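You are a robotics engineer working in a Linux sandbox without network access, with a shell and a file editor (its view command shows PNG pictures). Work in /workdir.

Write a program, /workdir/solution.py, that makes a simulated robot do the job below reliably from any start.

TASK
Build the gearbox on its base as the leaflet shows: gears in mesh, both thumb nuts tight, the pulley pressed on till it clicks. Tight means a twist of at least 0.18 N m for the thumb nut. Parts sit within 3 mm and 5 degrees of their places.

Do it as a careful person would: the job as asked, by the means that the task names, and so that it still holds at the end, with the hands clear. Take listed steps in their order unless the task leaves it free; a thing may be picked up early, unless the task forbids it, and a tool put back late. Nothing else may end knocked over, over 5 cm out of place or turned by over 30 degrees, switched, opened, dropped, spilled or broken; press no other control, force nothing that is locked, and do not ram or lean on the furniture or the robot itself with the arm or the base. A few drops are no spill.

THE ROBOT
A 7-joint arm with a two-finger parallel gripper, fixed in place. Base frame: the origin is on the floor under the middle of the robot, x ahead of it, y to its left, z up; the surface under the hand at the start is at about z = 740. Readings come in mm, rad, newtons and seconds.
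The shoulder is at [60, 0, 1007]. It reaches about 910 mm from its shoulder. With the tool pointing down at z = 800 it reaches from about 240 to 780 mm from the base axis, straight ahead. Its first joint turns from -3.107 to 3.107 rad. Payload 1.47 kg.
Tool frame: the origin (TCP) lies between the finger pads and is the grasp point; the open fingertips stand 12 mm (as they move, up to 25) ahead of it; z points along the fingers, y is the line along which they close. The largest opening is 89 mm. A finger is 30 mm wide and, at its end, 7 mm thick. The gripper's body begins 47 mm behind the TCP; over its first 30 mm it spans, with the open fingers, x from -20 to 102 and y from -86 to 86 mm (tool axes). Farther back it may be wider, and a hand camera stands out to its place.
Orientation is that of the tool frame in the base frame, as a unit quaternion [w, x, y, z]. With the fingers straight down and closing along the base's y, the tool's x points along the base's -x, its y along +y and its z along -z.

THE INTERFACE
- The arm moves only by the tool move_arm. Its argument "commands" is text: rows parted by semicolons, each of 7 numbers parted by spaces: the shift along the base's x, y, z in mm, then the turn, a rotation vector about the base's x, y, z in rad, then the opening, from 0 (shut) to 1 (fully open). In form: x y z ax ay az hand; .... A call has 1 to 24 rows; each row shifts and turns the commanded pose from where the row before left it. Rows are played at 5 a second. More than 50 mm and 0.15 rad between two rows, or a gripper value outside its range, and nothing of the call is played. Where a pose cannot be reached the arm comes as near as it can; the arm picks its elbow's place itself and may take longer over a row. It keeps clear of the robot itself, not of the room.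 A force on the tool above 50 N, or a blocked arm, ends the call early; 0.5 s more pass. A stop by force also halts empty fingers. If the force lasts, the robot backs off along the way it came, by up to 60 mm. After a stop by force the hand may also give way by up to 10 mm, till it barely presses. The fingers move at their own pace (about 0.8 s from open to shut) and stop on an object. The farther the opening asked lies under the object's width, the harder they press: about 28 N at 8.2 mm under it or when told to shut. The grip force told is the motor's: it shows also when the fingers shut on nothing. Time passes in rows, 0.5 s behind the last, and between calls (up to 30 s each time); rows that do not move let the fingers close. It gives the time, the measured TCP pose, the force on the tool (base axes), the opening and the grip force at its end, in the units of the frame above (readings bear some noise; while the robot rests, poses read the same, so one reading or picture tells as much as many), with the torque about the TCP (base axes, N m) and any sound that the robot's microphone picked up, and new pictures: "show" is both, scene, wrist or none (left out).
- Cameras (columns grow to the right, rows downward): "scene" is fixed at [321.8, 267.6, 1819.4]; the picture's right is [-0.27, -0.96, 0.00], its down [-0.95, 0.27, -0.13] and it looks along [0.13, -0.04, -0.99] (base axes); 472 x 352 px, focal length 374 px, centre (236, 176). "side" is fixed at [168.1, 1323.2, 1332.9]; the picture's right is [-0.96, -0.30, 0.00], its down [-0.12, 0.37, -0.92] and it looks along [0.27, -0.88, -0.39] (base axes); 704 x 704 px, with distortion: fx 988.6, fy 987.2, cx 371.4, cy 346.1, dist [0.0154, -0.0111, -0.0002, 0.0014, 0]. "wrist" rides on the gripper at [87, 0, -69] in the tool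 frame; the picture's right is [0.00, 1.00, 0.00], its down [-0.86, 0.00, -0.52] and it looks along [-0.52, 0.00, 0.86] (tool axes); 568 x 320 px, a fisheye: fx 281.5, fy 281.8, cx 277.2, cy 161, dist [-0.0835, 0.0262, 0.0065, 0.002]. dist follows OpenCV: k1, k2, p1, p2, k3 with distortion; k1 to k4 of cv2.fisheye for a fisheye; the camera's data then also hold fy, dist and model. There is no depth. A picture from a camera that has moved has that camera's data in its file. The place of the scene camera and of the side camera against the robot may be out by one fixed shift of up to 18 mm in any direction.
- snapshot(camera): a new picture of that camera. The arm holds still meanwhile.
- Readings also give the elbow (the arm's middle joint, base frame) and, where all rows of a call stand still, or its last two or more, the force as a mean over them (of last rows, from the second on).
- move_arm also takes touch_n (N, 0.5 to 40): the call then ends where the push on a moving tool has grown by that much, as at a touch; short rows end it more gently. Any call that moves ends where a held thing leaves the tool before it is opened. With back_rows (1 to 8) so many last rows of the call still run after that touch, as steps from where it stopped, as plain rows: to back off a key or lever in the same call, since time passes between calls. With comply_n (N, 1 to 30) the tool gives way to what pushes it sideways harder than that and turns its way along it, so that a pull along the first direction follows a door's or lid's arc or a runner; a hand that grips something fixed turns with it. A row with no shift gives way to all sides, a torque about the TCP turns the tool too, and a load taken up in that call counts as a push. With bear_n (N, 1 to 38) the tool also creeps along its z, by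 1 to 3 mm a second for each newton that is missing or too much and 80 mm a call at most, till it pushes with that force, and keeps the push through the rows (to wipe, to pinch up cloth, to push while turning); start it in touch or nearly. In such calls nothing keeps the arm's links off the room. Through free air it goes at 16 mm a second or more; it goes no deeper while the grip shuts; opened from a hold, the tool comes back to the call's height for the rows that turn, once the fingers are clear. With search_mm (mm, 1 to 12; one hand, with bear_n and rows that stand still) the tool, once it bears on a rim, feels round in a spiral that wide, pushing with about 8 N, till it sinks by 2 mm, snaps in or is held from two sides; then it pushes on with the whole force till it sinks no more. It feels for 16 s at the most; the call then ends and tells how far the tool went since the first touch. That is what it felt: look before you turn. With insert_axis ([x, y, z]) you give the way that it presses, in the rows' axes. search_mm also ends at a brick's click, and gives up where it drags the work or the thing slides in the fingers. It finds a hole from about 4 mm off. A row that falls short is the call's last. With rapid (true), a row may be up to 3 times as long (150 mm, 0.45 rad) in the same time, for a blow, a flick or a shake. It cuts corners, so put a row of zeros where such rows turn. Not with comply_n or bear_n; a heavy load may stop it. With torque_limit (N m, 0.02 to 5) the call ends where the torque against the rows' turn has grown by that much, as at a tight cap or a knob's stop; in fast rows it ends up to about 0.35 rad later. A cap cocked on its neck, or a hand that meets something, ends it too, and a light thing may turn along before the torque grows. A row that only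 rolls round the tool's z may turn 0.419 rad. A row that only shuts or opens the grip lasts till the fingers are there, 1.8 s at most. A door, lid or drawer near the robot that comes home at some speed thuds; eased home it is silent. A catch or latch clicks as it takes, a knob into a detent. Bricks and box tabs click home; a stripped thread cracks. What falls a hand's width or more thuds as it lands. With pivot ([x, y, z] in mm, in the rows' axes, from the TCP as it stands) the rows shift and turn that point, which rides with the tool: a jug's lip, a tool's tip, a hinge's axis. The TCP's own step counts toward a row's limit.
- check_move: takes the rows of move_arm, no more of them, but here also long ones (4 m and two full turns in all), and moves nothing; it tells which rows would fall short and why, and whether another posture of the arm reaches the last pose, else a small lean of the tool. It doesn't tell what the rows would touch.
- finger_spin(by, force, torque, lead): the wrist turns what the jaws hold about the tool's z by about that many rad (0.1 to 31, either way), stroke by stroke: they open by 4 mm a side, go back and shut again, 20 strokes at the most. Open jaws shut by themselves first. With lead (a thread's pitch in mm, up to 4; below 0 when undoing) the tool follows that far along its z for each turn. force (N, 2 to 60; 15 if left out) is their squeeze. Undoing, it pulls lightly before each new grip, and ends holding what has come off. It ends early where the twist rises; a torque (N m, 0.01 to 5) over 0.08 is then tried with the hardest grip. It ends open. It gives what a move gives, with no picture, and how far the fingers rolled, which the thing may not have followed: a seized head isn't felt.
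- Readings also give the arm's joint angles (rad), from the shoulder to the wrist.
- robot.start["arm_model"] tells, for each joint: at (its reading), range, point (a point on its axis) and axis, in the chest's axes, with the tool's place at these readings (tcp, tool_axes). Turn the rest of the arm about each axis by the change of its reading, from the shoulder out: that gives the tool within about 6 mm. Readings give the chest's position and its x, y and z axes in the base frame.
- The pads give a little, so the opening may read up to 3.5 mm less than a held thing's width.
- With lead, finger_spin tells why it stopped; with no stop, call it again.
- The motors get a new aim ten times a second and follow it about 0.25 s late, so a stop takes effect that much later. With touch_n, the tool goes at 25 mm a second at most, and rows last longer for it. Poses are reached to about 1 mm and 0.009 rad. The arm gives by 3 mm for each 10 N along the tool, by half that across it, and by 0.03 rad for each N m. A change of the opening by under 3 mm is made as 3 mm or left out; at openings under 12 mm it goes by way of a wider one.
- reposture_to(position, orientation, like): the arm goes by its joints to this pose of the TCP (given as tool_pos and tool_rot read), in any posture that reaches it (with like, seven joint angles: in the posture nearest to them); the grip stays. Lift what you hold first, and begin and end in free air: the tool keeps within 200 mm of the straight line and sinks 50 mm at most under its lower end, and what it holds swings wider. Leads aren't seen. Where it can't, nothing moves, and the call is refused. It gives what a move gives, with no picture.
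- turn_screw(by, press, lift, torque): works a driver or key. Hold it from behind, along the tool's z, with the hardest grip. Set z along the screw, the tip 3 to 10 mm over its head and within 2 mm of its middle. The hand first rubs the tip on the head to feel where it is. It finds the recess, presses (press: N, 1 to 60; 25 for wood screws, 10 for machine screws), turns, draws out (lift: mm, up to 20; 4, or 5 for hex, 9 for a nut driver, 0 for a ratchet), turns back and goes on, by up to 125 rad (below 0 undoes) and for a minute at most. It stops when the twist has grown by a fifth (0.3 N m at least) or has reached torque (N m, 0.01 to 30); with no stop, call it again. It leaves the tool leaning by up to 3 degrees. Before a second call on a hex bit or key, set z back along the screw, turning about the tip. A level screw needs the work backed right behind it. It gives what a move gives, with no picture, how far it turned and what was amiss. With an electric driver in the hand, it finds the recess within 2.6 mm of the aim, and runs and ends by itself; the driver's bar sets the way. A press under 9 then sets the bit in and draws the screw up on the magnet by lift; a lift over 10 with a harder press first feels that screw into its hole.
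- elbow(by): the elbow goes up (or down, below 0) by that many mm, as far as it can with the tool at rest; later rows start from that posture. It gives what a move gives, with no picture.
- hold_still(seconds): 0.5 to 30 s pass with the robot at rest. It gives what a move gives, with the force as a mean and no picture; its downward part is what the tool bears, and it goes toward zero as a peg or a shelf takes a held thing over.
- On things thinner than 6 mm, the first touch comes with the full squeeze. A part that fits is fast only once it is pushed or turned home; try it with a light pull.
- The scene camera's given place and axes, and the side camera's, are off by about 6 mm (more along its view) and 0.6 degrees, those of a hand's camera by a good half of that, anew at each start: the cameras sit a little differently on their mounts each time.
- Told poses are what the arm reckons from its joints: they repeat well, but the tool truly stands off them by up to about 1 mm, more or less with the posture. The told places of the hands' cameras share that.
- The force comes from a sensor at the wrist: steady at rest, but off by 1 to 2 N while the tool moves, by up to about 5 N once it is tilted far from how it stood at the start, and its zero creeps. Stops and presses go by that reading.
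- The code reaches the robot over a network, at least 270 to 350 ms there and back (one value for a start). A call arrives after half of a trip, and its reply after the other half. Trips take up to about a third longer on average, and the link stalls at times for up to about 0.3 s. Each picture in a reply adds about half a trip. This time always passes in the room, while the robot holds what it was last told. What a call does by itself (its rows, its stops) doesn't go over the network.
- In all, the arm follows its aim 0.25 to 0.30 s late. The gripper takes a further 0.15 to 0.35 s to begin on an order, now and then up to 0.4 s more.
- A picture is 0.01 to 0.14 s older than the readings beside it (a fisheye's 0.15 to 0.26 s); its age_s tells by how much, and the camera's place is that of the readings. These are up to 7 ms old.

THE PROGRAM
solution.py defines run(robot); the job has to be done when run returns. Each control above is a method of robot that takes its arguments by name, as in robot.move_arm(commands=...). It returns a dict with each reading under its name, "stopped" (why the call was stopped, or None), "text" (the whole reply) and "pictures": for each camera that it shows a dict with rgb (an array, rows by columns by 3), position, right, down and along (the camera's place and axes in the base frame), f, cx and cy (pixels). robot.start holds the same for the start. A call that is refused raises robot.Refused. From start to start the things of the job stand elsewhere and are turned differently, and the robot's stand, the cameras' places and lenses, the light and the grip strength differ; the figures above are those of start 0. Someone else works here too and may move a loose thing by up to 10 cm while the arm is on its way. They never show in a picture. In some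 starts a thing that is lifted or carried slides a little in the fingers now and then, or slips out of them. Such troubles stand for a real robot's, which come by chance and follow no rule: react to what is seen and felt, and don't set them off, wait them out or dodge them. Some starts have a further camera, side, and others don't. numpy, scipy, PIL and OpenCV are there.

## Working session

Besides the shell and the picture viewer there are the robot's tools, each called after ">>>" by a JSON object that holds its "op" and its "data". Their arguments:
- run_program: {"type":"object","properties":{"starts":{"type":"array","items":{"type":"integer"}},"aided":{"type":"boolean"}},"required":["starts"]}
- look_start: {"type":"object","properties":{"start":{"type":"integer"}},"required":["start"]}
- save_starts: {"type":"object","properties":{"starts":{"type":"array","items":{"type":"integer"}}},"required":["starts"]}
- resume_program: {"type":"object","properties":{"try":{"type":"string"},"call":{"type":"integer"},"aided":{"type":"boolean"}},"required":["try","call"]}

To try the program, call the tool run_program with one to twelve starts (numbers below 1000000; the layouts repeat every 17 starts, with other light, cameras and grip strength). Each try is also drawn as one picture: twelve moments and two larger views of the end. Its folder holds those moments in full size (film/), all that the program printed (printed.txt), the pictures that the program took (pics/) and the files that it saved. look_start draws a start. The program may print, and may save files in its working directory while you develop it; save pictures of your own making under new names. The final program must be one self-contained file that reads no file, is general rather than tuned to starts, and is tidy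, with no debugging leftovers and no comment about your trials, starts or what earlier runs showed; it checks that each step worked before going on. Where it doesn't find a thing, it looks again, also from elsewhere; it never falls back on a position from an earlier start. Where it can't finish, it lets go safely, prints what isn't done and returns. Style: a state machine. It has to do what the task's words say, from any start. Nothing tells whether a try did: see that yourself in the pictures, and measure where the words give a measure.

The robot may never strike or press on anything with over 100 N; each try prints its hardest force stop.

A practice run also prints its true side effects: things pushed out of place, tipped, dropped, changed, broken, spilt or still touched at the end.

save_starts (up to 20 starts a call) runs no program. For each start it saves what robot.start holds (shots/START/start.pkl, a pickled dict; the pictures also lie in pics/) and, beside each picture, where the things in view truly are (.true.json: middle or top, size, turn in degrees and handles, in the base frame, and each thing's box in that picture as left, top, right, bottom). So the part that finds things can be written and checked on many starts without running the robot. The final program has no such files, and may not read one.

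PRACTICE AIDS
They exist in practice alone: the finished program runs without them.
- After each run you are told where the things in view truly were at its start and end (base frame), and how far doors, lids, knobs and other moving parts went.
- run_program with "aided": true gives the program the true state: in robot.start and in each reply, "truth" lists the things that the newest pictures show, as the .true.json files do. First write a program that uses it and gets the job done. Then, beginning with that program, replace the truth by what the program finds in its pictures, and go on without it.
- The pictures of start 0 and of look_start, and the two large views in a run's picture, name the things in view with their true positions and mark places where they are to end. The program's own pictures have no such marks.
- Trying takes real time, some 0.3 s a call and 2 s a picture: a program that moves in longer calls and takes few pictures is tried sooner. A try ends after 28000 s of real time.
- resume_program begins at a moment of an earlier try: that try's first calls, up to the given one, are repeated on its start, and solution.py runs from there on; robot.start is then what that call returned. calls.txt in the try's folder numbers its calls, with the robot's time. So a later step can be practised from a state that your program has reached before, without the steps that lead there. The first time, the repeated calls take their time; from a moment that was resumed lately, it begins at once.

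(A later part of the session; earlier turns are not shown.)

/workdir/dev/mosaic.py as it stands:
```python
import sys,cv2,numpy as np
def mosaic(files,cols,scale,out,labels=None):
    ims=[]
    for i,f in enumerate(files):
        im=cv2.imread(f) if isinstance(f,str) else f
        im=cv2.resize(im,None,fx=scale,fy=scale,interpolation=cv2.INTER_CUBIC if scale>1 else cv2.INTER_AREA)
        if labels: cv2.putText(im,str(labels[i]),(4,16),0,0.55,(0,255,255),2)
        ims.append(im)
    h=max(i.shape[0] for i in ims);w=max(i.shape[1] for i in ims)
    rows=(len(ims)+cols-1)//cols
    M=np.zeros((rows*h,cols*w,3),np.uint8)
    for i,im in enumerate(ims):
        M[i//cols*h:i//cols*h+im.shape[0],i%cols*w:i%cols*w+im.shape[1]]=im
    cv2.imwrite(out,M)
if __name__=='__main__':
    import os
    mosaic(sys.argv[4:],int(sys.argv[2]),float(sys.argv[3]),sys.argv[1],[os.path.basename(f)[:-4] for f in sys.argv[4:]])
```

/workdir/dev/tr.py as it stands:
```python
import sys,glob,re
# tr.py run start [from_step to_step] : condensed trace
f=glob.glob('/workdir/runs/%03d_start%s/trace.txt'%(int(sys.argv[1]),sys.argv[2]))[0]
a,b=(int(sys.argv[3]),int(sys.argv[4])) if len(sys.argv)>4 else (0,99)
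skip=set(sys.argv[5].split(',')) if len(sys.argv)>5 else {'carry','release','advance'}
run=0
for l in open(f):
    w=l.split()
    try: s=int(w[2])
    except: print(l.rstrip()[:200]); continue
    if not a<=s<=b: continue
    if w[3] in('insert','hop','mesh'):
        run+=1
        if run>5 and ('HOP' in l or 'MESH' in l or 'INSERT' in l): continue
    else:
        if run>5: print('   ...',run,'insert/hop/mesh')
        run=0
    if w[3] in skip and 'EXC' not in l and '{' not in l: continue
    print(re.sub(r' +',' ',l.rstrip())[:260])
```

```bash
cd /workdir; cat src/p3*.py src/p4*.py
```

```text
# ---------------------------------------------------------------- colours and maps

WOOD = vec(220, 200, 150)


def wood_colour(views):
    """How the bench looks to this camera in this light."""
    pixels = np.vstack([v.smooth[v.free][::7] for v in views]) + 6
    red, blue = np.log(pixels[:, 0] / pixels[:, 1]), np.log(pixels[:, 2] / pixels[:, 1])
    woody = (abs(red - 0.08) < 0.11) & (abs(blue + 0.27) < 0.15) & (pixels[:, 1] > np.median(pixels[:, 1]))
    return np.median(pixels[woody], 0) - 6 if woody.any() else WOOD


def patches_of(mask):
    return cv2.findContours(mask.astype(np.uint8), cv2.RETR_EXTERNAL, cv2.CHAIN_APPROX_SIMPLE)[0]


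def filled(mask, convex):
    """The mask without specks and with its small patches made solid."""
    mask = cv2.morphologyEx(cv2.medianBlur(mask.astype(np.uint8), 3), cv2.MORPH_CLOSE, disc(2))
    for patch in patches_of(mask):
        hull = cv2.convexHull(patch)
        if cv2.contourArea(hull) < 6000:
            cv2.drawContours(mask, [hull if convex else patch], 0, 1, cv2.FILLED)
    return mask > 0


def name_colours(view, wood):
    """Gives the view one mask for each colour of the kit."""
    r, g, b = np.moveaxis(view.smooth * (WOOD / wood).astype(np.float32) + 6, -1, 0)
    warm, yellow, value = np.log(r / g), np.log(g / b), np.maximum(np.maximum(r, g), b)
    bench = (abs(warm - 0.3 * yellow) < 0.07) & (abs(yellow - 0.28) < 0.17)
    board = (abs(warm - 0.26) < 0.09) & (abs(yellow - 0.08 - 1.3 * warm) < 0.1)
    level = np.r_[value[bench & view.free & (value > 70)], 1.45 * value[board & view.free & (value > 70)], 220]
    value = value / np.median(level)
    neutral = (abs(warm) < 0.065) & (abs(yellow - 0.03) < 0.13)
    masks = {
        "red": (warm > 0.22) & (warm > 1.5 * yellow + 0.06) & (value > 0.12),
        "orange": (warm > 0.35) & (yellow > 0.75 * warm) & (yellow < 2.7 * warm) & (value > np.where(warm > 0.7, 0.3, 0.6)),
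        "gold": ((yellow > 2.1 * warm + 0.3) | ((yellow > 1) & (yellow > 2 * warm))) & (warm > -0.1) & (warm < 0.75) & (value > 0.25),
        "green": (warm < -0.12) & (yellow > 0.25) & (value > 0.1),
        "blue": (warm < -0.25) & (yellow < -0.12) & (value > 0.15),
        "white": neutral & (value > 0.55),
        "steel": neutral & (value > 0.3),
        "black": ((value < 0.3) & (abs(warm - 0.2) < 0.35)) | (neutral & (value < 0.6)),
    }
    view.colours = {name: filled(mask & view.free, name in ("red", "green", "gold")) for name, mask in masks.items()}
    view.unexplained = {name: mask.copy() for name, mask in view.colours.items()}
    view.colours.update(bench=bench & (value > 0.35), board=board & (value > 0.3), teal=(warm < -0.2) & (abs(yellow) < 0.25))
    return view


class Map:
    """A level grid of square cells around a centre; layers over it are indexed by x, then y."""

    def __init__(self, centre, half_x, half_y, cell):
        self.cell, self.corner = cell, vec(centre[0] - half_x, centre[1] - half_y)
        xs, ys = np.arange(0, 2 * half_x + 1, cell), np.arange(0, 2 * half_y + 1, cell)
        self.shape, self.xy = (len(xs), len(ys)), grid(xs, ys) + self.corner

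    def at(self, z):
        return np.c_[self.xy, np.broadcast_to(z, len(self.xy))]

    def share(self, views, colour, z):
        """For each cell, were it at height z, the share of the views that show it in this colour."""
        cells = self.at(z)
        votes, total = np.zeros((2, len(cells)))
        for view in views:
            pixels = view.project(cells)
            weight = view.lookup(view.free, pixels) * (250 / norm(cells - view.camera.p)) ** 4
            votes += weight * view.lookup(view.colours[colour], pixels)
            total += weight
        return (votes / (total + 1e-6)).reshape(self.shape).astype(np.float32)

    def read(self, layer, points):
        index = np.clip(np.round((points[..., :2] - self.corner) / self.cell).astype(int), 0, np.array(self.shape) - 1)
        return layer[index[..., 0], index[..., 1]]

    def cover(self, layer, points, value):
        """Sets the cells under the convex hull of the points."""
        index = np.round((points[:, :2] - self.corner) / self.cell * 16).astype(np.int32)
        cv2.fillConvexPoly(layer, cv2.convexHull(index[:, ::-1].copy()), float(value), shift=4)

    def match(self, patches, yaws, z):
        """The pose at which the patches (layer, x0, x1, y0, y1) stand out most from their rims, and by how much."""
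        half = int(max(norm(vec(*patch[2::2])) for patch in patches) / self.cell) + 10
        cells = grid(*[np.arange(-half, half + 1) * self.cell] * 2, [0])
        best, best_contrast = None, -math.inf
        for yaw in yaws:
            x, y, _ = (cells @ rot(UP * yaw)).T.reshape(3, 2 * half + 1, -1)
            contrast = 0
            for layer, x0, x1, y0, y1 in patches:
                beyond = np.max([x0 - x, x - x1, y0 - y, y - y1], 0)
                inside = np.clip(0.5 - beyond / self.cell, 0, 1)
                rim = (beyond < 15) - inside
                contrast += cv2.filter2D(layer, -1, inside / inside.sum() - rim / rim.sum()) / len(patches)
            if contrast.max() > best_contrast:
                best, best_contrast = Frame(vec(*self.xy[contrast.argmax()], z), rot(UP * yaw)), contrast.max()
        return best, best_contrast


# ---------------------------------------------------------------- finding the base and calibrating

SLIDING = freedoms([5 * X, 5 * Y], [0.1 * UP])
RISING = freedoms([5 * UP])
TUMBLING = freedoms([5 * X, 5 * Y, 5 * UP], [0.5 * X, 0.5 * Y, 0.5 * UP])


def find_base(views):
    """The rough pose of the blue deck that has a yellow label beside it, if the views show it."""
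    area, z = Map(views[0].camera.p, 330, 450, 3.0), TABLE_Z + BASE_HEIGHT
    patches = [(area.share(views, "blue", z), -28, 28, -93, 93), (area.share(views, "gold", z - 12), -44, -30, -100, 100)]
    pose, contrast = area.match(patches, np.arange(0, 360, 3) * DEG, z)
    label = pose.out(grid((-41, -37, -33), np.arange(-90, 91, 5), [0]))
    return pose if contrast > 0.35 and area.read(patches[1][0], label).mean() > 0.25 else None


def calibrate(views, base):
    """Fits the bare base's pose and the camera's seat on the hand to pictures from several sides."""
    mount = NOMINAL_MOUNT
    for blur in (14, 12, 10, 8, 6, 5, 4, 3, 2, 1.5, 1, 0.8, 0.8):
        rows, offsets, weights = [np.zeros((1, 12))], [0.0], [0.0]
        for view in views:
            view.camera = view.tool @ mount
            points, tangents = visible_outline(Gearbox(), base, view)
            if len(points):
                sensitivity, offset, weight = match_edges(view, points, tangents, blur)
                rows.append(np.hstack([sensitivity, np.cross(points - base.p, sensitivity), -sensitivity @ view.tool.R,
                                       -np.cross(points - view.camera.p, sensitivity) @ view.tool.R]))
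                offsets.append(offset)
                weights.append(weight)
        rows, offsets, weights = np.vstack(rows), np.hstack(offsets), np.hstack(weights)
        damping = np.diag(vec(1, 1, 10, 1e6, 1e6, 1e3, 1, 1, 1, 1e6, 1e6, 1e6) * (blur ** 2 if blur > 2 else 0.001))
        step = np.linalg.solve(rows.T * weights @ rows + damping, rows.T @ (weights * offsets))
        base, mount = base.moved(step[:3], step[3:6]), mount.moved(step[6:9], step[9:])
    return base, mount, weights.mean()


# ---------------------------------------------------------------- finding loose parts

SURE, PROBABLE, LIKELY, FAINT = 0.56, 0.45, 0.36, 0.25
LEVELS = TABLE_Z + vec(0, BOARD_HEIGHT, BASE_HEIGHT)
FROM_NEAR, FROM_AFAR = (2.2, 1.5, 1.5, 1, 0.8, 0.8), (6, 5, 4, 3, 2.2, 1.5, 1, 0.8, 0.8)


def nearest_views(views, point, count):
    return sorted(views, key=lambda view: norm(view.camera.p - point))[:count]


def best_views(views, point):
    return nearest_views([view for view in views if view.sees(point)], point, 4)


def explain(views, solids, colour, small=False):
    """Takes a known thing out of the search for parts of any colour that it could be mistaken for."""
    neutral = ["white", "steel", "black"]
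    alike = [colour] if colour == "blue" else neutral if colour in neutral else neutral + ["red", "orange", "gold", colour]
    for view in views:
        elsewhere = ~view.silhouette([s for s in solids if view.camera.into(s)[:, 2].min() > 20], grow=3)
        for name in set(alike) - ({DOUBLE_GEAR.colour, OUTPUT_GEAR.colour} if small else set()):
            view.unexplained[name] &= elsewhere


class Volume:
    """The space over an area's clear cells, with the pixel that each view shows each of its cells in."""
    levels = TABLE_Z + np.arange(4, 112, 4)

    def __init__(self, views, area, clear):
        self.area, self.sights = area, []
        for view in views:
            near = np.flatnonzero(clear & (norm(area.xy - view.camera.p[:2]) < 1.15 * (view.camera.p[2] - TABLE_Z) + 30))
            numbers = np.arange(view.free.size, dtype=np.int32).reshape(view.size) * view.free
            pixels = [view.lookup(numbers, view.project(area.at(z)[near])) for z in self.levels]
            self.sights.append((view, near, np.array(pixels)))

    def spots(self, colour, size, greatest):
        """Places where the views agree on an unexplained patch of this colour and size, clearest first."""
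        total, count = np.zeros((2, len(self.levels), len(self.area.xy)), np.float32)
        for view, near, pixels in self.sights:
            mask, scale = view.unexplained[colour], view.focal[0] / (view.camera.p[2] - TABLE_Z)
            _, labels, stats, _ = cv2.connectedComponentsWithStats(mask.view(np.uint8))
            small = mask & (stats[:, cv2.CC_STAT_AREA] < greatest * scale ** 2)[labels]
            patch = cv2.GaussianBlur(small.astype(np.float32), (0, 0), 0.3 * size * scale)
            around = cv2.blur(mask.astype(np.float32), (2 * int(1.5 * max(size, 12) * scale) + 1,) * 2)
            total[:, near] += np.sqrt(np.maximum(patch - 0.8 * around, 0)).ravel()[pixels] * (pixels > 0)
            count[:, near] += pixels > 0
        agreed = total / (np.maximum(count, 2) + 0.6)
        strength = agreed.max(0).reshape(self.area.shape)
        peaks = np.flatnonzero((strength >= cv2.dilate(strength, disc(0.6 * max(size, 12) / self.area.cell))) & (strength > 0.18))
        return [vec(*self.area.xy[i], self.levels[agreed[:, i].argmax()]) for i in sorted(peaks, key=lambda i: -strength.flat[i])]


def colour_match(kind, pose, views):
    """How well the part's colour fills its silhouette without spilling over it, from 0 to 1."""
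    inside = area = spilt = 0
    for view in views:
        body = view.silhouette([pose.out(solid) for solid in kind.paint])
        near, far = (cv2.dilate(body.view(np.uint8), np.ones((width, width), np.uint8)) for width in (5, 13))
        body &= ~view.silhouette([pose.out(solid) for solid in kind.unpainted])
        inside += np.count_nonzero(body & view.colours[kind.colour])
        spilt += np.count_nonzero((far > near) & view.unexplained[kind.colour])
        area += np.count_nonzero(body & view.free)
    expected = 0.85 if kind.colour != "steel" else 0.15 if abs(pose.axis[2]) > 0.7 else 0.5
    return min(1.0, inside / (expected * area + spilt + 1))


def mirrors_bench(kind, axis):
    """Lying steel mirrors the bench at its flanks: it shows no outline, only a pale stripe along its back."""
    return kind.colour == "steel" and abs(axis[2]) < 0.6


def gleam(kind, pose, views):
    """How well the views agree with the pale stripe of a lying steel part, up to 1."""
    radius = max(kind.bands, key=lambda band: band.high - band.low).radius
    along, across = np.arange(-9, kind.height + 9.1, 1.5)[:, None], np.linspace(-1.5, 1.5, 11) * radius
    stripe = np.clip(0.5 + np.minimum(along, kind.height - along) / 3, 0, 1) * np.exp(-(across / (0.52 * radius)) ** 2)
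    total, count = 0.0, 0.1
    for view in views:
        eye, sky = unit(np.array([pose.into(view.camera.p), pose.R[2]]) * (1, 1, 0))
        patch = 0.8 * radius * unit(eye + sky) + along[..., None] * UP + across[:, None] * vec(-eye[1], eye[0], 0)
        pixels = view.project(pose.out(patch))
        seen = view.lookup(view.free, pixels)
        if (share := seen.mean()) > 0.4:
            red, _, blue = view.sample(pixels)[seen].T
            pale = np.minimum(red, blue) / (np.maximum(red, blue) + 30)
            expected, found = (unit(values - values.mean()) for values in (stripe[seen], np.maximum(pale, np.median(pale))))
            total, count = total + share * expected @ found, count + share
    return total / count


def collar_mark(kind, pose, views):
    """How sharply the views change along a lying shaft where its collar should be."""
    collar = max(kind.bands, key=lambda band: band.radius)
    lines = pose.out(grid((-2, 0, 2), (-2, 0, 2), np.arange(collar.low - 5, collar.high + 5))).reshape(9, -1, 3)
    return sum(norm(np.diff(view.sample(view.project(lines)), axis=1)).mean(0).max() for view in views if view.sees(lines).all())


def fit_gleam(kind, pose, views, freedom):
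    """Moves a lying steel part onto its stripe, with its collar at the right end."""
    def moved(amount):
        return pose.moved(*np.split(freedom @ amount, 2), pose.out(kind.middle))

    size = freedom.shape[1]
    fit = minimize(lambda amount: 0.002 * amount @ amount - gleam(kind, moved(amount), views), np.zeros(size), method="Nelder-Mead",
                   options=dict(initial_simplex=0.3 * np.eye(size + 1, size, -1), xatol=0.02, fatol=1e-3, maxfev=250))
    ways = [moved(fit.x)] + [upended(kind, moved(fit.x))] * (not kind.either_way)
    return max(ways, key=lambda way: collar_mark(kind, way, views)), max(-fit.fun, 0) ** 3


def fit_part(kind, pose, views, freedom, blurs=FROM_NEAR):
    """The part fitted from a first guess, scored by its shape and its colour."""
    pose, shape = fit_gleam(kind, pose, views, freedom) if mirrors_bench(kind, pose.axis) else fit_pose(kind, pose, views, freedom, blurs)
    part = Part(kind, upended(kind, pose) if kind.either_way and pose.axis[2] < 0 else pose)
    sunk = part.skin[:, 2].min() < TABLE_Z - 4
    part.score = shape / kind.clarity * (0.3 + 0.7 * colour_match(kind, pose, views)) / (1 + sunk)
    return part


def upended(kind, pose):
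    return pose @ Frame(UP * kind.height, rot(Y * math.pi))


def best_of(parts):
    return max(filter(None, parts), key=lambda part: part.score, default=None)


def is_slender(kind):
    return kind.height > 3 * kind.radius


def refine(kind, pose, views, blurs=FROM_NEAR):
    """The part fitted freely, or resting square on a level surface if that fits about as well."""
    free = fit_part(kind, pose, views, TUMBLING, blurs)
    lying = len(kind.bands) == 1 and free.pose.tilt > 1
    level = LEVELS[np.argmin(abs(LEVELS - (underside := free.centre[2] - kind.radius if lying else free.pose.p[2])))]
    misfit = max(abs(free.pose.tilt - lying * math.pi / 2) / (20 * DEG), abs(level - underside) / 5)
    if kind is PLATE or misfit > 1:
        return free
    if lying:
        flat = Frame(vec(*free.centre[:2], level + kind.radius), swing(UP, unit(free.pose.axis * (1, 1, 0)))) @ Frame(-kind.middle)
    else:
        flat = Frame(vec(*free.pose.out(UP * kind.height)[:2], level))
    square = fit_part(kind, flat, views, SLIDING)
    return Part(kind, square.pose, max(square.score, free.score)) if square.score > (0.74 + 0.14 * misfit) * free.score else free


def fit_resting(kind, spot, views, levels, axes, tries):
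    """The best fit of a part that rests with one of these axes at one of these levels and has its colour at the spot."""
    guesses = []
    for axis, level in itertools.product(axes, levels):
        R = swing(UP, axis)
        heights = (kind.skin - kind.heart) @ R[2]
        if level - 10 < spot[2] < level + np.ptp(heights) + 14:
            z = level - heights.min()
            evenly_coloured = is_slender(kind) and not kind.unpainted
            place = spot if evenly_coloured and axis[2] > 0.7 else np.mean([v.on_level(v.project(spot), z) for v in views], 0)
            along = 30 if evenly_coloured and axis[2] < 0.7 else 12
            shifts = grid(np.arange(-along, along + 1, 1.5), np.arange(-12, 13, 1.5), [0]) @ rot(-UP * bearing_of(axis))
            pose = Frame(vec(*place[:2], z) - R @ kind.heart, R)
            if mirrors_bench(kind, axis):
                slid = [pose.moved(axis * shift) for shift in (-14, 0, 14)]
                guesses.append(max(((pose, gleam(kind, pose, views[:2])) for pose in slid), key=lambda guess: guess[1]))
            else:
                guesses.append(sweep(kind, pose, views, shifts))
    guesses = sorted(guesses, key=lambda guess: -guess[1])[:12 * tries]
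    guesses = sorted(guesses, key=lambda guess: -guess[1] * (0.3 + colour_match(kind, guess[0], views)) ** 2)[:tries]
    return best_of(refine(kind, pose, views) for pose, _ in guesses)


def fit_upright(kind, spot, views, levels):
    return fit_resting(kind, spot, views, levels, [UP], 2)


def fit_any_way(kind, spot, views, levels):
    """The best fit at any slant; a poor one that has drawn away from the spot is tried again from there."""
    tilts, turns = ((68, 80, 90, 100, 112), 36) if is_slender(kind) else ((20, 40, 60, 75, 90, 105, 120, 150), 12)
    axes = [-UP] + [math.sin(t * DEG) * compass(a) + math.cos(t * DEG) * UP for t in tilts for a in np.arange(turns) * 2 * math.pi / turns]
    axes = [axis for axis in axes if axis[2] > -0.01 or not kind.either_way]
    fit = best_of([fit_upright(kind, spot, views, levels), fit_resting(kind, spot, views, levels, axes, 10)])
    if fit and FAINT < fit.score < PROBABLE and norm(fit.pose.out(kind.heart) - spot) > 6:
        return best_of([fit, fit_resting(kind, fit.pose.out(kind.heart), views, levels, axes, 10)])
    return fit


def find_again(part, views):
    """The part as new views show it, or None if it is no longer about where it was."""
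    kind, spot, levels = part.kind, part.pose.out(part.kind.heart), np.r_[LEVELS, part.skin[:, 2].min()]
    fit = refine(kind, part.pose, views)
    for search in (fit_upright, fit_any_way) if kind is not PLATE else ():
        if fit.score < SURE or fit.pose.tilt > 0.01:
            fit = best_of([fit, search(kind, spot, views, levels)])
    return fit if fit.score > min(LIKELY, 0.9 * part.score) else None


def find_plate(views, area):
    """The best fit of the plate to the blue that is not yet explained."""
    for view in views:
        view.colours["spare blue"] = view.unexplained["blue"]
    fits = []
    for z in TABLE_Z + vec(3, 21):
        pose, contrast = area.match([(area.share(views, "spare blue", z + 5), -28, 28, -93, 93)], np.arange(-90, 90, 3) * DEG, z)
        if contrast > 0.3:
            near = nearest_views(views, pose.p, 4)
            fits.append(fit_part(PLATE, pose, near, TUMBLING * (1, 1, 1, 0.1, 0.1, 0.2), FROM_AFAR))
    return best_of(fits)


def find_parts(views, area, clear, wanted, hints, levels_at, least_score):
    """Looks for the wanted kinds of part over the area's clear cells; the hints are likely places for shafts."""
    wanted, found = list(wanted), []
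    volume = Volume(views, area, clear)

    def accept(fits, least):
        for part in sorted(filter(None, fits), key=lambda fit: -fit.score):
            if part.kind in wanted and part.score > least and not any(part.contains(p.centre) or p.contains(part.centre) for p in found):
                wanted.remove(part.kind)
                found.append(part)
                explain(views, part.solids, part.kind.colour)

    def spots_for(kind):
        size, greatest = kind.paint_radius * (0.9 if kind.colour == "steel" else 1.8), 1500 + 6 * kind.radius * max(kind.radius, kind.height)
        return [spot for spot in volume.spots(kind.colour, size, greatest)
                if spot[2] < max(levels_at(spot)) + max(kind.height, 2 * kind.radius)][:wanted.count(kind) + 9]

    def fits_at(spots, kind, fit, enough):
        good = []
        for spot in spots:
            near = best_views(views, spot)
            if len(near) > 1 and len(good) < enough and not any(p.contains(spot) for p in good + found):
                if part := fit(kind, spot, near, levels_at(spot)):
                    good += [part] * bool(part.score > PROBABLE)
                    yield part

    if PLATE in wanted:
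        accept([find_plate(views, area)], LIKELY)
    for colour in ("orange", "red", "green", "gold", "white", "black", "steel"):
        fits = []
        for kind in [kind for kind in dict.fromkeys(wanted) if kind.colour == colour]:
            ends = volume.spots("black", 2 * kind.bore, 1500)[:8] if kind is STANDOFF else []
            fits += fits_at([hint + kind.heart for hint in hints if is_slender(kind)] + spots_for(kind) + ends, kind, fit_upright, math.inf)
        accept(fits, SURE)
        for kind in [kind for kind in dict.fromkeys(wanted) if kind.colour == colour]:
            unsure = [p.pose.out(kind.heart) for p in sorted(fits, key=lambda p: -p.score) if p.kind is kind and p.score > LIKELY]
            fits += fits_at(unsure + spots_for(kind), kind, fit_any_way, wanted.count(kind))
        accept(fits, least_score)
    return found


def tooth_phase(band, pose, views):
    """The compass direction of one of an upright gear's teeth."""
    angles = np.arange(band.teeth * 16) * 2 * math.pi / (band.teeth * 16)
    wave = 0
    for view in views:
        radii = vec(band.root - 1.5, band.root + 1.5, band.root + 2.3, band.root + 3.1)
        pixels = view.project(pose.out(UP * band.high) + radii[:, None, None] * compass(angles))
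        colours = view.sample(pixels)
        likeness = -norm(colours[1:] - colours[0]).mean(0).reshape(band.teeth, -1)
        likeness = (likeness - likeness.mean(1, keepdims=True)) / (likeness.std(1, keepdims=True) + 8)
        seen = view.lookup(view.free, pixels).all(0).reshape(band.teeth, -1).all(1)
        wave += np.sum(likeness[seen] * np.exp(1j * band.teeth * angles[:16]))
    return np.angle(wave) / band.teeth


# ---------------------------------------------------------------- what is known of the bench

class Terrain:
    """The height of everything on the bench, also grown sideways by several margins."""

    def __init__(self, area, ground, solids):
        self.area, self.heights = area, np.full(area.shape, TABLE_Z, np.float32)
        for solid in sorted(solids, key=lambda points: points[:, 2].max()):
            area.cover(self.heights, solid, solid[:, 2].max())
        self.heights = np.maximum(self.heights, ground)
        self.grown = {}

    def gaps(self, points, margin):
        """How far each point is above the highest thing within `margin` of it."""
        if margin not in self.grown:
            self.grown[margin] = cv2.dilate(self.heights, disc(margin))
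        return points[..., 2] - self.area.read(self.grown[margin], points)


class Bench:
    """The gearbox, the loose parts and the things that the hand has to keep off."""

    def __init__(self, base):
        self.base, self.gearbox = base, Gearbox()
        self.loose = []
        self.area = Map(base.p, 420, 700, 1.0)
        self.ground = np.full(self.area.shape, TABLE_Z, np.float32)
        self.boards, self.hints, self.cloths, self.leaflet = [], [], [], None

    @property
    def built(self):
        return [Part(part.kind, self.base @ part.pose) for part in self.gearbox.parts]

    def terrain(self, without=None):
        solids = self.boards + self.cloths + [self.base.out(solid) for solid in self.gearbox.solids]
        return Terrain(self.area, self.ground, solids + [s for part in self.loose if part is not without for s in part.solids])

    def over_base(self, points, margin):
        return np.any(np.all(abs(self.base.into(points))[..., :2] < vec(28, 93) + margin, -1))

    def levels_at(self, spot):
        """The heights that a part may rest at: the gearbox has ledges all the way up."""
        return np.r_[LEVELS, self.base.p[2] + np.arange(9, 82, 9)] if self.over_base(spot, 25) else LEVELS

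    def is_covered(self, part):
        top = part.skin[:, 2].max()
        return any(np.any((norm((other.skin - part.centre)[:, :2]) < min(part.kind.radius, 28)) & (other.skin[:, 2] > top - 2))
                   for other in self.loose if other is not part and other.centre[2] > part.centre[2])

    def in_front_of(self, part, view):
        """The parts that stand on the line of sight to this one."""
        sight = part.centre + np.outer(np.arange(10, 100, 3), unit(view.camera.p - part.centre))
        return [other for other in self.loose + self.built if other is not part and norm(other.skin[:, None] - sight).min() < 5]

    def roomy_spots(self, terrain):
        """Two spots of bare bench amid the kit that have much room around them."""
        amid = np.zeros(self.area.shape, np.uint8)
        self.area.cover(amid, np.vstack(self.boards + [part.skin for part in self.loose] + [self.base.out(circle(110, 0)[0])]), 1)
        room = amid * cv2.distanceTransform((terrain.heights < TABLE_Z + 1).view(np.uint8), cv2.DIST_L2, 3)
        cells = grid(np.arange(-200, 151, 10), np.arange(-400, 401, 10), [0]) + (*self.base.p[:2], TABLE_Z)
        merit = np.minimum(self.area.read(room, cells), 70) - 0.1 * norm(cells - self.base.out((-60, 0, 0)))
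        first = cells[merit.argmax()]
        return first, cells[np.argmax(merit - 100 * (norm(cells - first) < 60))]

    def chart(self, views):
        """Finds the boards, the leaflet and the cloths in views of the whole bench."""
        area = Map(self.area.corner + (420, 700), 420, 700, 4.0)
        white, red, teal = (area.share(views, colour, TABLE_Z) for colour in ("white", "red", "teal"))
        self.chart_boards(views, area, area.share(views, "board", TABLE_Z + BOARD_HEIGHT))

        cloth = cv2.morphologyEx((red + teal > 0.4).astype(np.uint8), cv2.MORPH_CLOSE, disc(2))
        self.cloths = [np.vstack([np.c_[patch[:, 0, ::-1] * area.cell + area.corner, np.full(len(patch), TABLE_Z + z)] for z in (0, 40)])
                       for patch in patches_of(cv2.dilate(cv2.erode(cloth, disc(7)), disc(9)))]

        pose, contrast = area.match([(white, 0, 60, -210, 210)], np.arange(-45, 45, 1.5) * DEG, TABLE_Z)
        if contrast > 0.12:
            self.leaflet = pose
            x, y, _ = pose.into(self.area.at(TABLE_Z)).T
            self.ground.flat = TABLE_Z + np.clip(2 * (x + 20), 0, 285) * (abs(y) < 220)

    def chart_boards(self, views, area, brown):
        self.boards, self.hints = [], []
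        pale = area.share(views, "bench", TABLE_Z + 23) - area.share(views, "board", TABLE_Z + 23)
        brown = cv2.morphologyEx((brown > 0.4).astype(np.float32), cv2.MORPH_CLOSE, disc(5))
        for _ in range(2):
            pose, contrast = area.match([(brown, -120, 120, -100, 100)], np.arange(-45, 45, 2) * DEG, TABLE_Z + BOARD_HEIGHT)
            if contrast < 0.2:
                return
            near, shifts = nearest_views(views, pose.p, 6), grid(np.arange(-40, 41, 2), np.arange(-40, 41, 2), [0])
            pose, _ = max((sweep(BOARD, pose.moved(turn=UP * turn * DEG), near, shifts) for turn in range(-5, 6)), key=lambda fit: fit[1])
            pose, _ = fit_pose(BOARD, pose, near, SLIDING)
            area.cover(brown, pose.out(BOARD.slab * 1.1), 0)
            racked = area.read(pale, pose.out(grid((85, 99), np.arange(-80, 81, 5), [0]))).mean() > -0.1
            self.boards += [pose.out(solid) for solid in [BOARD.slab] + (BOARD.rack if racked else BOARD.rails)]
            for peg, place in () if racked else BOARD.pegs:
                found, _ = sweep(peg, pose @ place, best_views(views, pose.out(place.p)), shifts[norm(shifts) < 25] / 2)
                self.boards += Part(peg, found).solids
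            self.hints += list(pose.out(BOARD.rack_holes if racked else BOARD.standoff_pegs))

    def explain_known(self, views, parts):
        for solid, colour in self.gearbox.coloured:
            explain(views, [self.base.out(solid)], colour)
        for part in parts + self.built:
            explain(views, part.solids, part.kind.colour, small=part.kind.radius < 20)
        explain(views, [pose.out(hole) for pose in [self.base] + [p.pose for p in parts if p.kind is PLATE] for hole in HOLES], "black")
        explain(views, self.cloths, "green")
        if self.leaflet:
            tiles = grid(np.arange(0, 300, 50), np.arange(-212, 212, 53), [0])
            explain(views, [self.leaflet.out((tile + grid((0, 50), (0, 53), [0])) @ rot(Y * LEAFLET_SLOPE)) for tile in tiles], "green")

    def missing(self, kinds):
        return list((Counter(kinds) - Counter(part.kind for part in self.loose)).elements())

    def take_stock(self, views, kinds, centre, half_x, half_y, least):
        """Checks the loose parts around the centre and looks for those of `kinds` that are missing."""
        for part in [part for part in self.loose if np.all(abs(part.centre - centre)[:2] < (half_x - 15, half_y - 15))]:
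            if refine(part.kind, part.pose, best_views(views, part.centre)).score < max(LIKELY, 0.7 * part.score):
                self.loose.remove(part)
        self.explain_known(views, self.loose)
        area, hints = Map(centre, half_x, half_y, 3.0), [hint for hint in self.hints if not any(part.contains(hint) for part in self.loose)]
        clear = self.area.read(self.ground, area.xy) < TABLE_Z + 20
        self.loose += find_parts(views, area, clear, self.missing(kinds), hints, self.levels_at, least)
```

```bash
cd /workdir; cat src/p5*.py src/p6*.py; cat dev/load.py; python3 dev/tr.py 25 125 14 56 | cut -c1-220
```

```text
# ---------------------------------------------------------------- moving the arm

SHOULDER = vec(60, 0, 1007)
UPPER_ARM, FOREARM, FOREARM_KINK = 297.7, 351.2, 12.75 * DEG
WRIST_OFFSET, TOOL_LENGTH = 76.0, 247.0


class Dropped(Exception):
    """The part has left the fingers."""


class Bumped(Exception):
    """The arm was stopped where the way should have been free."""


def azimuth(point):
    return bearing_of(point - SHOULDER)


def heading_of(pose):
    """The tool's heading, counted so that the last joint stays away from its ends."""
    outward = azimuth(pose.p)
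    return outward + wrap(bearing_of(swing(pose.axis, -UP) @ pose.R[:, 0]) - outward)


def wrist_posture(p, R):
    """For tool poses and a raised elbow: the wrist's place from the shoulder and its three angles."""
    x, y, z = np.moveaxis(R, -1, 0)
    flange = p - TOOL_LENGTH * z - SHOULDER
    forearm = unit(flange * (1, 1, 0))
    for _ in range(6):
        offset = unit(forearm - z * dot(forearm, z)[..., None])
        wrist = flange - WRIST_OFFSET * offset
        span, outward = norm(wrist)[..., None], unit(wrist * (1, 1, 0))
        fold = np.arccos(np.clip((FOREARM ** 2 + span ** 2 - UPPER_ARM ** 2) / (2 * FOREARM * span), -1, 1))
        slope = np.arcsin(wrist[..., 2:] / span) - fold - FOREARM_KINK
        forearm = np.cos(slope) * outward + np.sin(slope) * UP
    side = np.cross(UP, outward)
    return (wrist, np.arctan2(dot(z, side), dot(z, np.cross(side, forearm))), np.arccos(np.clip(dot(forearm, z), -1, 1)),
            np.arctan2(-dot(offset, y), dot(offset, x)))


def strain(p, R):
    """How awkward tool poses are: 0 when easy, infinite when out of reach or near a flip of the wrist."""
    wrist, twist, bend, roll = wrist_posture(p, R)
    excess = np.maximum([(norm(wrist) - 605) / 27, (280 - norm(wrist)) / 55, (abs(twist) / DEG - 50) / 35,
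                         (42 - bend / DEG) / 18, (abs(roll) / DEG - 110) / 35], 0)
    return np.where(excess.max(0) < 1, np.sum(excess ** 2, 0), math.inf)


class Arm:
    """Turns goal poses into rows, and keeps track of the pose that the motors were last told."""

    def __init__(self, robot):
        self.robot, self.mount = robot, NOMINAL_MOUNT
        self.load_width, self.sounds = None, []
        self.adopt(robot.start)

    def note(self, reply):
        self.reply = reply
        self.pose = Frame(vec(*reply["tool_pos"]), Rotation.from_quat(np.roll(reply["tool_rot"], -1)).as_matrix())
        self.opening = float(reply["opening"])
        self.force, self.twist = vec(*reply["contact_force"]), reply["torque"][2]
        self.sounds += [reply["heard"]] if reply.get("heard") else []

    def adopt(self, reply):
        """Takes over from wherever one of the robot's own motions has left the arm."""
        self.note(reply)
        self.aim, self.grip, self.heading = self.pose, self.opening, azimuth(self.pose.p) - reply["joint angles"][6]
        self.resync()

    def view(self):
        reply = self.reply if self.reply.get("pictures") else self.robot.snapshot(camera="wrist")
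        picture = reply["pictures"]["wrist"]
        axes = Rotation.from_matrix(np.column_stack([picture[k] for k in ("right", "down", "along")])).as_matrix()
        return View(picture, Frame(self.pose.p, axes @ NOMINAL_MOUNT.R.T), self.opening, self.mount)

    def path(self, goals, step=40.0):
        """Poses, with their headings, at most one row apart from the aim through the goals."""
        poses = [(self.aim, self.heading)]
        for goal in goals:
            start, heading = poses[-1]
            a = np.r_[start.p, rotvec(swing(-UP, start.axis)), heading]
            b = np.r_[goal.p, rotvec(swing(-UP, goal.axis)), heading_of(goal)]
            count = max(1, math.ceil(norm((b - a)[:3]) / step), math.ceil((norm((b - a)[3:6]) + abs(b - a)[6]) / 0.14))
            for x in np.linspace(a, b, count + 1)[1:]:
                poses.append((Frame(x[:3], rot(x[3:6]) @ tool_axes(x[6])), x[6]))
        return poses

    def rows(self, poses):
        grip = float(np.clip(self.grip / FULL_OPENING, 0, 1))
        return "; ".join(" ".join(f"{v:.5f}" for v in (*(b.p - a.p), *rotvec(b.R @ a.R.T), grip))
                         for (a, _), (b, _) in zip(poses, poses[1:]))

    def move(self, *goals, grip=None, step=40.0, rest=0, look=False, **options):
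        """Goes through the goals; with a force option, tells whether it got to the end without a stop."""
        self.grip = self.grip if grip is None else grip
        poses = self.path(goals, step)
        poses += poses[-1:] * max(rest, 2 * look, not goals)
        for first in range(0, len(poses) - 1, 24):
            leg = poses[first:first + 25]
            show = "wrist" if look and first + 25 >= len(poses) else "none"
            self.note(self.robot.move_arm(commands=self.rows(leg), show=show, **options))
            self.aim, self.heading = leg[-1]
            shortfall = norm(self.pose.p - self.aim.p)
            stopped = self.reply["stopped"] or shortfall > 20
            if stopped or norm(self.force) < 4:
                self.resync(1.0 if stopped or shortfall > 2 else 0.3)
            if self.load_width and self.opening < self.load_width - 3:
                raise Dropped
            if "left the tool" in str(stopped) and not self.load_width and len(goals) <= 1:
                return self.move(*goals, step=step, rest=rest, look=look, **options)
            if stopped and not options:
                raise Bumped
            if stopped:
                return False
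        return True

    def resync(self, gain=1.0):
        self.aim = self.aim.moved(gain * (self.pose.p - self.aim.p), gain * rotvec(self.pose.R @ self.aim.R.T))
        self.heading += wrap(heading_of(self.aim) - self.heading)

    def is_twisted(self, leeway=0.0):
        joints = self.reply["joint angles"]
        return abs(joints[2]) > 0.7 + leeway or abs(joints[4]) > 1.6 + leeway or joints[5] < 0

    def straighten(self):
        """Brings the elbow up and the wrist to its plain posture; the tool has to be high in free air."""
        with contextlib.suppress(self.robot.Refused):
            self.adopt(self.robot.elbow(by=300))
            if self.is_twisted():
                wrist, *angles = wrist_posture(self.pose.p, self.pose.R)
                like = [azimuth(wrist + SHOULDER), 0.0, 0.0, 1.5, *map(float, angles)]
                self.adopt(self.robot.reposture_to(position=list(self.reply["tool_pos"]), orientation=list(self.reply["tool_rot"]), like=like))
                self.adopt(self.robot.elbow(by=300))


# ---------------------------------------------------------------- planning grips and ways

VIEW_HEIGHT = 235.0
SPINS = np.array([rot(UP * angle * DEG) for angle in range(0, 360, 10)])
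PICK_ROOMS = ((5.0, 5, 0.0), (3.0, 3, 0.8), (2.0, 1, 3.0))  # play inside the fingers, margin around them, cost
PLACE_ROOMS = ((4.0, 4, 0.0), (2.5, 2, 0.8))


def box_skin(box, spacing):
    points = grid(*(np.linspace(low, high, 1 + math.ceil((high - low) / s)) for low, high, s in zip(*box, spacing)))
    return points[np.any((points == box[0]) | (points == box[1]), 1)]


BODY = np.vstack([box_skin(box, (13, 13, 25)) for box in (
    ((-25, -52, -83), (25, 52, -47)), ((-37, -52, -152), (37, 52, -83)), ((-55, -18, -119), (-37, 18, -83)),
    ((75, -13, -100), (108, 13, -68)), ((37, -6, -122), (75, 6, -92)))]
    + [circle(radius, z, spacing=14)[0] for radius, z in ((53, -175), (60, -200), (75, -230), (75, -260), (75, -290))])


@lru_cache(maxsize=64)
def finger_points(opening):
    boxes = finger_boxes(opening)
    points = np.vstack([box_skin(box, (5.4, 7, 10)) for box in boxes[:2]] + [box_skin(box, (10, 9, 16)) for box in boxes[2:]])
    return np.vstack([points, points * (1, -1, 1)])


def carried(points, p, R):
    return p[..., None, :] + points @ np.swapaxes(R, -1, -2)


def headroom(terrain, p, R, opening, margin):
    """How far tool poses could sink before the hand comes too close to something."""
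    fingers, body = carried(finger_points(opening), p, R), carried(BODY, p, R)
    return np.minimum(terrain.gaps(fingers, margin).min(-1) - 1.2, terrain.gaps(body, 8).min(-1) - 4)


@dataclass(eq=False)
class Grip:
    """A way to hold a part: its pose in the tool frame and its width between the pads."""
    held: Frame
    width: float
    cost: float = 0.0


@dataclass(eq=False)
class Goal:
    """A pose that a part has or is to have; it may be let go up to `drop` above it."""
    pose: Frame
    easy_tilt: float
    rooms: tuple = PLACE_ROOMS
    cost: float = 0.0
    drop: float = 0.0
    final: bool = False
    snags: tuple = ()  # tool poses that have failed

    def tilt_cost(self, tilt):
        return tilt / self.easy_tilt * (0.4 + 0.8 * tilt / self.easy_tilt)


@dataclass(eq=False)
class Reach:
    """A tool pose that has a gripped part at a goal, and the opening that there is room for."""
    goal: Goal
    tool: Frame
    opening: float
    drop: float
    cost: float


def contact(band, held, width):
    """The points, 0.5 mm apart, where a band's axis runs between the pads well clear of their edges."""
    line = held.out(grid((-2, 2), [0], np.arange(band.low + 0.25, band.high, 0.5))).reshape(2, -1, 3)
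    return line.mean(0)[np.all((abs(line[..., 0]) < 15) & (abs(tip_reach(width) - 18 - line[..., 2]) < 18), 0)]


@lru_cache(maxsize=None)
def grips_for(kind):
    """The firm grips on a part's bands, with the fingers at any slant to its axis, and from end to end."""
    grips = {}
    slants = [sign * s * DEG for s in (0, 10, 20, 30, 45, 60, 75, 90, 105, 120, 135, 150, 165, 180) for sign in (1, -1)]
    for band in (b for b in kind.bands if b.high - b.low >= 6):
        width, length = 2 * band.radius, band.high - band.low
        wider = kind.skin[(norm(kind.skin[:, :2]) > band.radius + 0.3) & (kind is not PLATE)]
        anchors = np.linspace(band.low + 3, band.high - 3, math.ceil(length / 7))
        for slant, anchor, x, depth in itertools.product(slants, anchors, (0, -6, 6, -11, 11), (1.5, 3, 4.5, 6, 9)):
            R = rot(Y * (math.pi + slant))
            held = Frame(vec(x, 0, tip_reach(width) - depth) - anchor * R[:, 2], R)
            line, others = contact(band, held, width), held.out(wider)
            fouled = np.any((abs(others[:, 1]) > band.radius) & (abs(others[:, 0]) < 17.5) & (others[:, 2] < tip_reach(width) + 1.2))
            if len(line) >= 7 and not fouled and held.out(kind.skin)[:, 2].min() > -30:
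                cost = 16 / min(len(line), 44) + 0.7 * (line[:, 0].mean() / 10) ** 2 + 0.3 / (tip_reach(width) - line[:, 2].min())
                grips[(round(slant / DEG) % 360, *np.round(held.p))] = Grip(held, width, cost)
    if kind is PLATE:
        return [Grip(grip.held @ Frame(ORIGIN, across), grip.width, grip.cost) for grip in grips.values() for across in SPINS[9::18]]
    endwise = (Frame(vec(x, kind.height / 2, tip_reach(kind.height) - 2.5), rot(X * math.pi / 2)) for x in (0, -11, 11))
    return list(grips.values()) + [Grip(held, kind.height, 4.0) for held in endwise]


def best_reach(kind, grip, goal, terrain, limit=math.inf):
    """The cheapest turn about the part's axis that has the hand clear of everything; None if over the limit."""
    R = goal.pose.R @ (SPINS[:1] if kind is PLATE else SPINS) @ grip.held.R.T
    p = goal.pose.p - R @ grip.held.p
    tilt, roll = np.arccos(np.clip(-R[:, 2, 2], -1, 1)), np.arcsin(np.clip(R[:, 2, 1], -1, 1))
    cost = goal.cost + np.where(tilt < 70 * DEG, goal.tilt_cost(tilt) + (roll / 0.45) ** 2, math.inf) + 0.02 * (1 - R[:, 1, 0])
    if goal.final:
        cost += 0.6 * (R[:, :, 1] @ goal.pose.R[:, 1]) ** 2
    for snag in goal.snags:
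        cost += 2.5 * np.exp(-(norm(p - snag.p) / 30) ** 2 - (norm(np.cross(R[:, :, 1], snag.R[:, 1])) / 0.35) ** 2
                             - (norm(R[:, :, 2] - snag.axis) / 0.7) ** 2)
    if cost.min() < limit:
        cost += strain(p, R)
        if goal.rooms is PICK_ROOMS:
            cost += 4 * (terrain.gaps(carried(finger_points(round(grip.width)), p, R), 2).min(-1) < -1)
    best = None
    for play, margin, squeeze in goal.rooms:
        turns = np.flatnonzero(cost + squeeze < limit)
        if len(turns):
            opening = min(grip.width + 2 * play, FULL_OPENING)
            spare = headroom(terrain, p[turns] + R[turns, :, 2] * max(0, tip_reach(grip.width) - tip_reach(opening)), R[turns], opening, margin)
            drop = np.maximum(-spare, 0)
            tightness = 0.2 * np.sqrt(np.maximum(1.5 - spare, 0)) + 0.25 * np.clip(1 - spare / 14, 0, 1)
            total = np.where(drop <= goal.drop, cost[turns] + squeeze + tightness, math.inf)
            i = total.argmin()
            if total[i] < limit:
                best, limit = Reach(goal, Frame(p[turns[i]], R[turns[i]]), opening, drop[i], total[i]), total[i]
    return best


def best_place(kind, grip, goals, terrain, limit=math.inf):
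    best = None
    for goal in goals:
        if least_cost(grip, goal) < limit:
            best = best_reach(kind, grip, goal, terrain, limit) or best
            limit = best.cost if best else limit
    return best


def least_cost(grip, goal):
    return goal.cost + goal.tilt_cost(abs(goal.pose.tilt + grip.held.tilt - math.pi))


@dataclass(eq=False)
class Plan:
    part: Part
    grip: Grip
    pick: Reach
    place: Reach
    cost: float


def plan_transfer(part, goals, terrain, snags):
    """The cheapest way to pick the part up and bring it to one of the goals, or None."""
    start = Goal(part.pose, 35 * DEG, PICK_ROOMS, snags=snags)
    best, limit = None, 30.0
    ranked = [(grip.cost + least_cost(grip, start), min(least_cost(grip, goal) for goal in goals), grip) for grip in grips_for(part.kind)]
    for before, after, grip in sorted(ranked, key=lambda entry: entry[0] + entry[1]):
        if before + after > limit - 0.05:
            break
        pick = best_reach(part.kind, grip, start, terrain, limit - grip.cost - after)
        place = pick and best_place(part.kind, grip, goals, terrain, limit - grip.cost - pick.cost)
        if place:
            limit = grip.cost + pick.cost + place.cost
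            best = Plan(part, grip, pick, place, limit)
    return best


def resting_goals(part, spots):
    """Poses in which to leave a part at these spots for a better grip: upright or nearly, else lying, else upside down."""
    kind = part.kind
    toppling = math.atan2(kind.bands[0].radius, kind.middle[2])
    tilts = [(0.0, 5.0)] * (toppling > 0.2) + [(min(0.55 * toppling, 0.5), 5.5)] * (toppling > 0.5) + [(math.pi / 2, 11.0), (math.pi, 24.0)]
    goals = []
    for spot, (tilt, cost) in itertools.product(spots, tilts[:1] if kind is PLATE else tilts):
        for direction in np.arange(8 if tilt % math.pi else 1) * math.pi / 4:
            R = rot(tilt * compass(direction))
            pose = Frame(spot - (R @ kind.middle) * (1, 1, 0) - UP * (kind.skin @ R[2]).min(), R)
            goals += [Goal(way, 45 * DEG, cost=cost) for way in both_ways(kind, pose)]
    return goals


def both_ways(kind, pose):
    return [pose, upended(kind, pose)] if kind.either_way and kind is not PLATE and pose.tilt < 1.5 else [pose]


def viewpoint(terrain, spot, heading):
    """A tool pose close to this heading with the camera over the spot, or as near to it as there is room."""
    options = grid(np.arange(0, 301, 30), np.arange(-180, 180, 15) * DEG, vec(20, 35) * DEG)
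    R = np.array([tool_axes(heading + turn, pitch) for _, turn, pitch in options])
    p = vec(*spot[:2], TABLE_Z + VIEW_HEIGHT) + np.outer(options[:, 0], unit(vec(480 - spot[0], -spot[1], 0))) - R @ NOMINAL_MOUNT.p
    cost = abs(options) @ (1 / 25, 1, 2) + strain(p, R) + 100 * (headroom(terrain, p, R, FULL_OPENING, 8) < 8)
    return Frame(p[cost.argmin()], R[cost.argmin()])


def way_over(terrain, arm, goal, cloud, floor):
    """Poses that take these points of the tool frame straight up, over everything and down to the goal."""
    level = [pose for pose, _ in arm.path([Frame(vec(*goal.p[:2], arm.aim.p[2]), goal.R)], 30)]
    points = np.array([pose.out(cloud) for pose in level])
    rise = np.maximum(15 - terrain.gaps(points, 20), floor - points[..., 2]).max(1)
    rise = np.maximum.reduce([rise, np.r_[0, rise[:-1]], np.r_[rise[1:], goal.p[2] - arm.aim.p[2]]])
    rise = np.minimum(np.maximum.accumulate(rise), np.maximum.accumulate(rise[::-1])[::-1])
    way = [pose.moved(UP * up) for pose, up in zip(level, rise)]
    return way[:1] * int(rise[0] > 5) + way + way[-1:] * int(way[-1].p[2] > goal.p[2] + 5) + [goal]
import sys,glob,pickle,time,json
sys.path.insert(0,'/workdir/dev')
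from mosaic import mosaic
exec(compile(''.join(open(f).read() for f in sorted(glob.glob('/workdir/src/p*.py'))),'SRC','exec'))
np.set_printoptions(precision=2,suppress=True,linewidth=200)
def mkview(r,mount=NOMINAL_MOUNT):
    p=r['pictures']['wrist']
    C=Rotation.from_matrix(np.array([p['right'],p['down'],p['along']]).T).as_matrix()
    return View(p,Frame(vec(*r['tool_pos']),C@NOMINAL_MOUNT.R.T),r['opening'],mount)
def overlay(v,sets,centre=None,h=60,s=3):
    im=np.clip(v.image,0,255).astype(np.uint8)[...,::-1].copy()
    if centre is None: o=np.zeros(2); 
    else:
        c=np.round(v.project(vec(*centre))).astype(int); c=np.clip(c,-100,700);o=c-h
        im=cv2.copyMakeBorder(im,400,600,400,400,cv2.BORDER_CONSTANT)[o[1]+400:o[1]+400+2*h,o[0]+400:o[0]+400+2*h]
    im=cv2.resize(im,None,fx=s,fy=s,interpolation=cv2.INTER_CUBIC)
    for k,P in enumerate(sets):
        if len(P):
            for q in (v.project(P)-o+.5)*s-.5:
                if abs(q).max()<5000: cv2.circle(im,(int(round(q[0])),int(round(q[1]))),1 if s>2 else 0,[(0,255,0),(255,0,255),(255,255,0)][k%3],-1)
    return im
def loadlog(n,st=None):
    d=glob.glob('/workdir/runs/%03d_*'%n+('' if st is None else 'start%d'%st))[0]
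    L=pickle.load(open(d+'/log.pkl','rb'))
    for r in L:
        for p in (r.get('pictures') or {}).values():
            if 'png' in p: p['rgb']=cv2.imdecode(p.pop('png'),-1)
    return L
def haspic(r): return 'wrist' in (r.get('pictures') or {})

SURVEYS=[(4,17),(4,18),(4,19)]+[(5,s) for s in (3,4,5,7,8,9,10,11,12,33)]
def truth(st):
    seen={}
    for c in ['scene','wrist','side']:
        for t in json.load(open(f'/workdir/shots/{st%17}/pics/000_{c}.true.json'))['things']: seen[(t['name'],tuple(t['centre']))]=t
    return list(seen.values())
def survey(st):
    n=dict((s,n) for n,s in SURVEYS)[st];c=pickle.load(open('/workdir/dev/cal.pkl','rb'))[st]
    return Frame(*c[:2]),[mkview(r,Frame(*c[2:])) for r in loadlog(n,st) if r['tag']=='survey' and haspic(r)]
BYNAME={k.name:k for k in (BEARING,PINION,PLAIN_SHAFT,HEX_SHAFT,WIDE_SPACER,NARROW_SPACER,DOUBLE_GEAR,OUTPUT_GEAR,STANDOFF,NUT,PULLEY,PLATE)}
def ortho(V,c,z,hx,hy,s=1):
    P=grid(np.arange(-hx,hx,1/s)+c[0],np.arange(-hy,hy,1/s)+c[1],[z]).reshape(int(2*hx*s),int(2*hy*s),3)
    out=np.zeros(P.shape,np.float32);best=np.full(P.shape[:2],1e9)
    for v in V:
        d=norm((P-v.camera.p)[...,:2]);k=v.sees(P)&(d<best);out[k]=v.sample(v.project(P))[k];best[k]=d[k]
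    return np.clip(out,0,255).astype(np.uint8)[...,::-1].copy()
def snaps(n,st): return pickle.load(open('/workdir/runs/%03d_start%d/snap.pkl'%(n,st),'rb'))
def state_views(L,S,k):
    """views taken in the k-th state"""
    s=S[k]; e=S[k+1]['n'] if k+1<len(S) else len(L)
    return [name_colours(mkview(r,Frame(*s['mount'])),s['wood']) for r in L[s['n']:e] if haspic(r)]
def bench_at(L,S,k):
    s=S[k]; b=Bench(Frame(*S[1]['base'])); b.chart(state_views(L,S,1)); b.base=Frame(*s['base'])
    b.loose=[Part(BYNAME[n],Frame(p,R)) for n,p,R in s['loose']]
    b.gearbox.parts=[Part(t.kind,Frame(vec(0,t.y,t.home))) for t in STEPS[:s['step']]]
    return b
def at(S,n,name=None): return next(k for k,s in enumerate(S) if s['n']>=n and name in (None,s['name']))
END 182 calls [] 13 left
```

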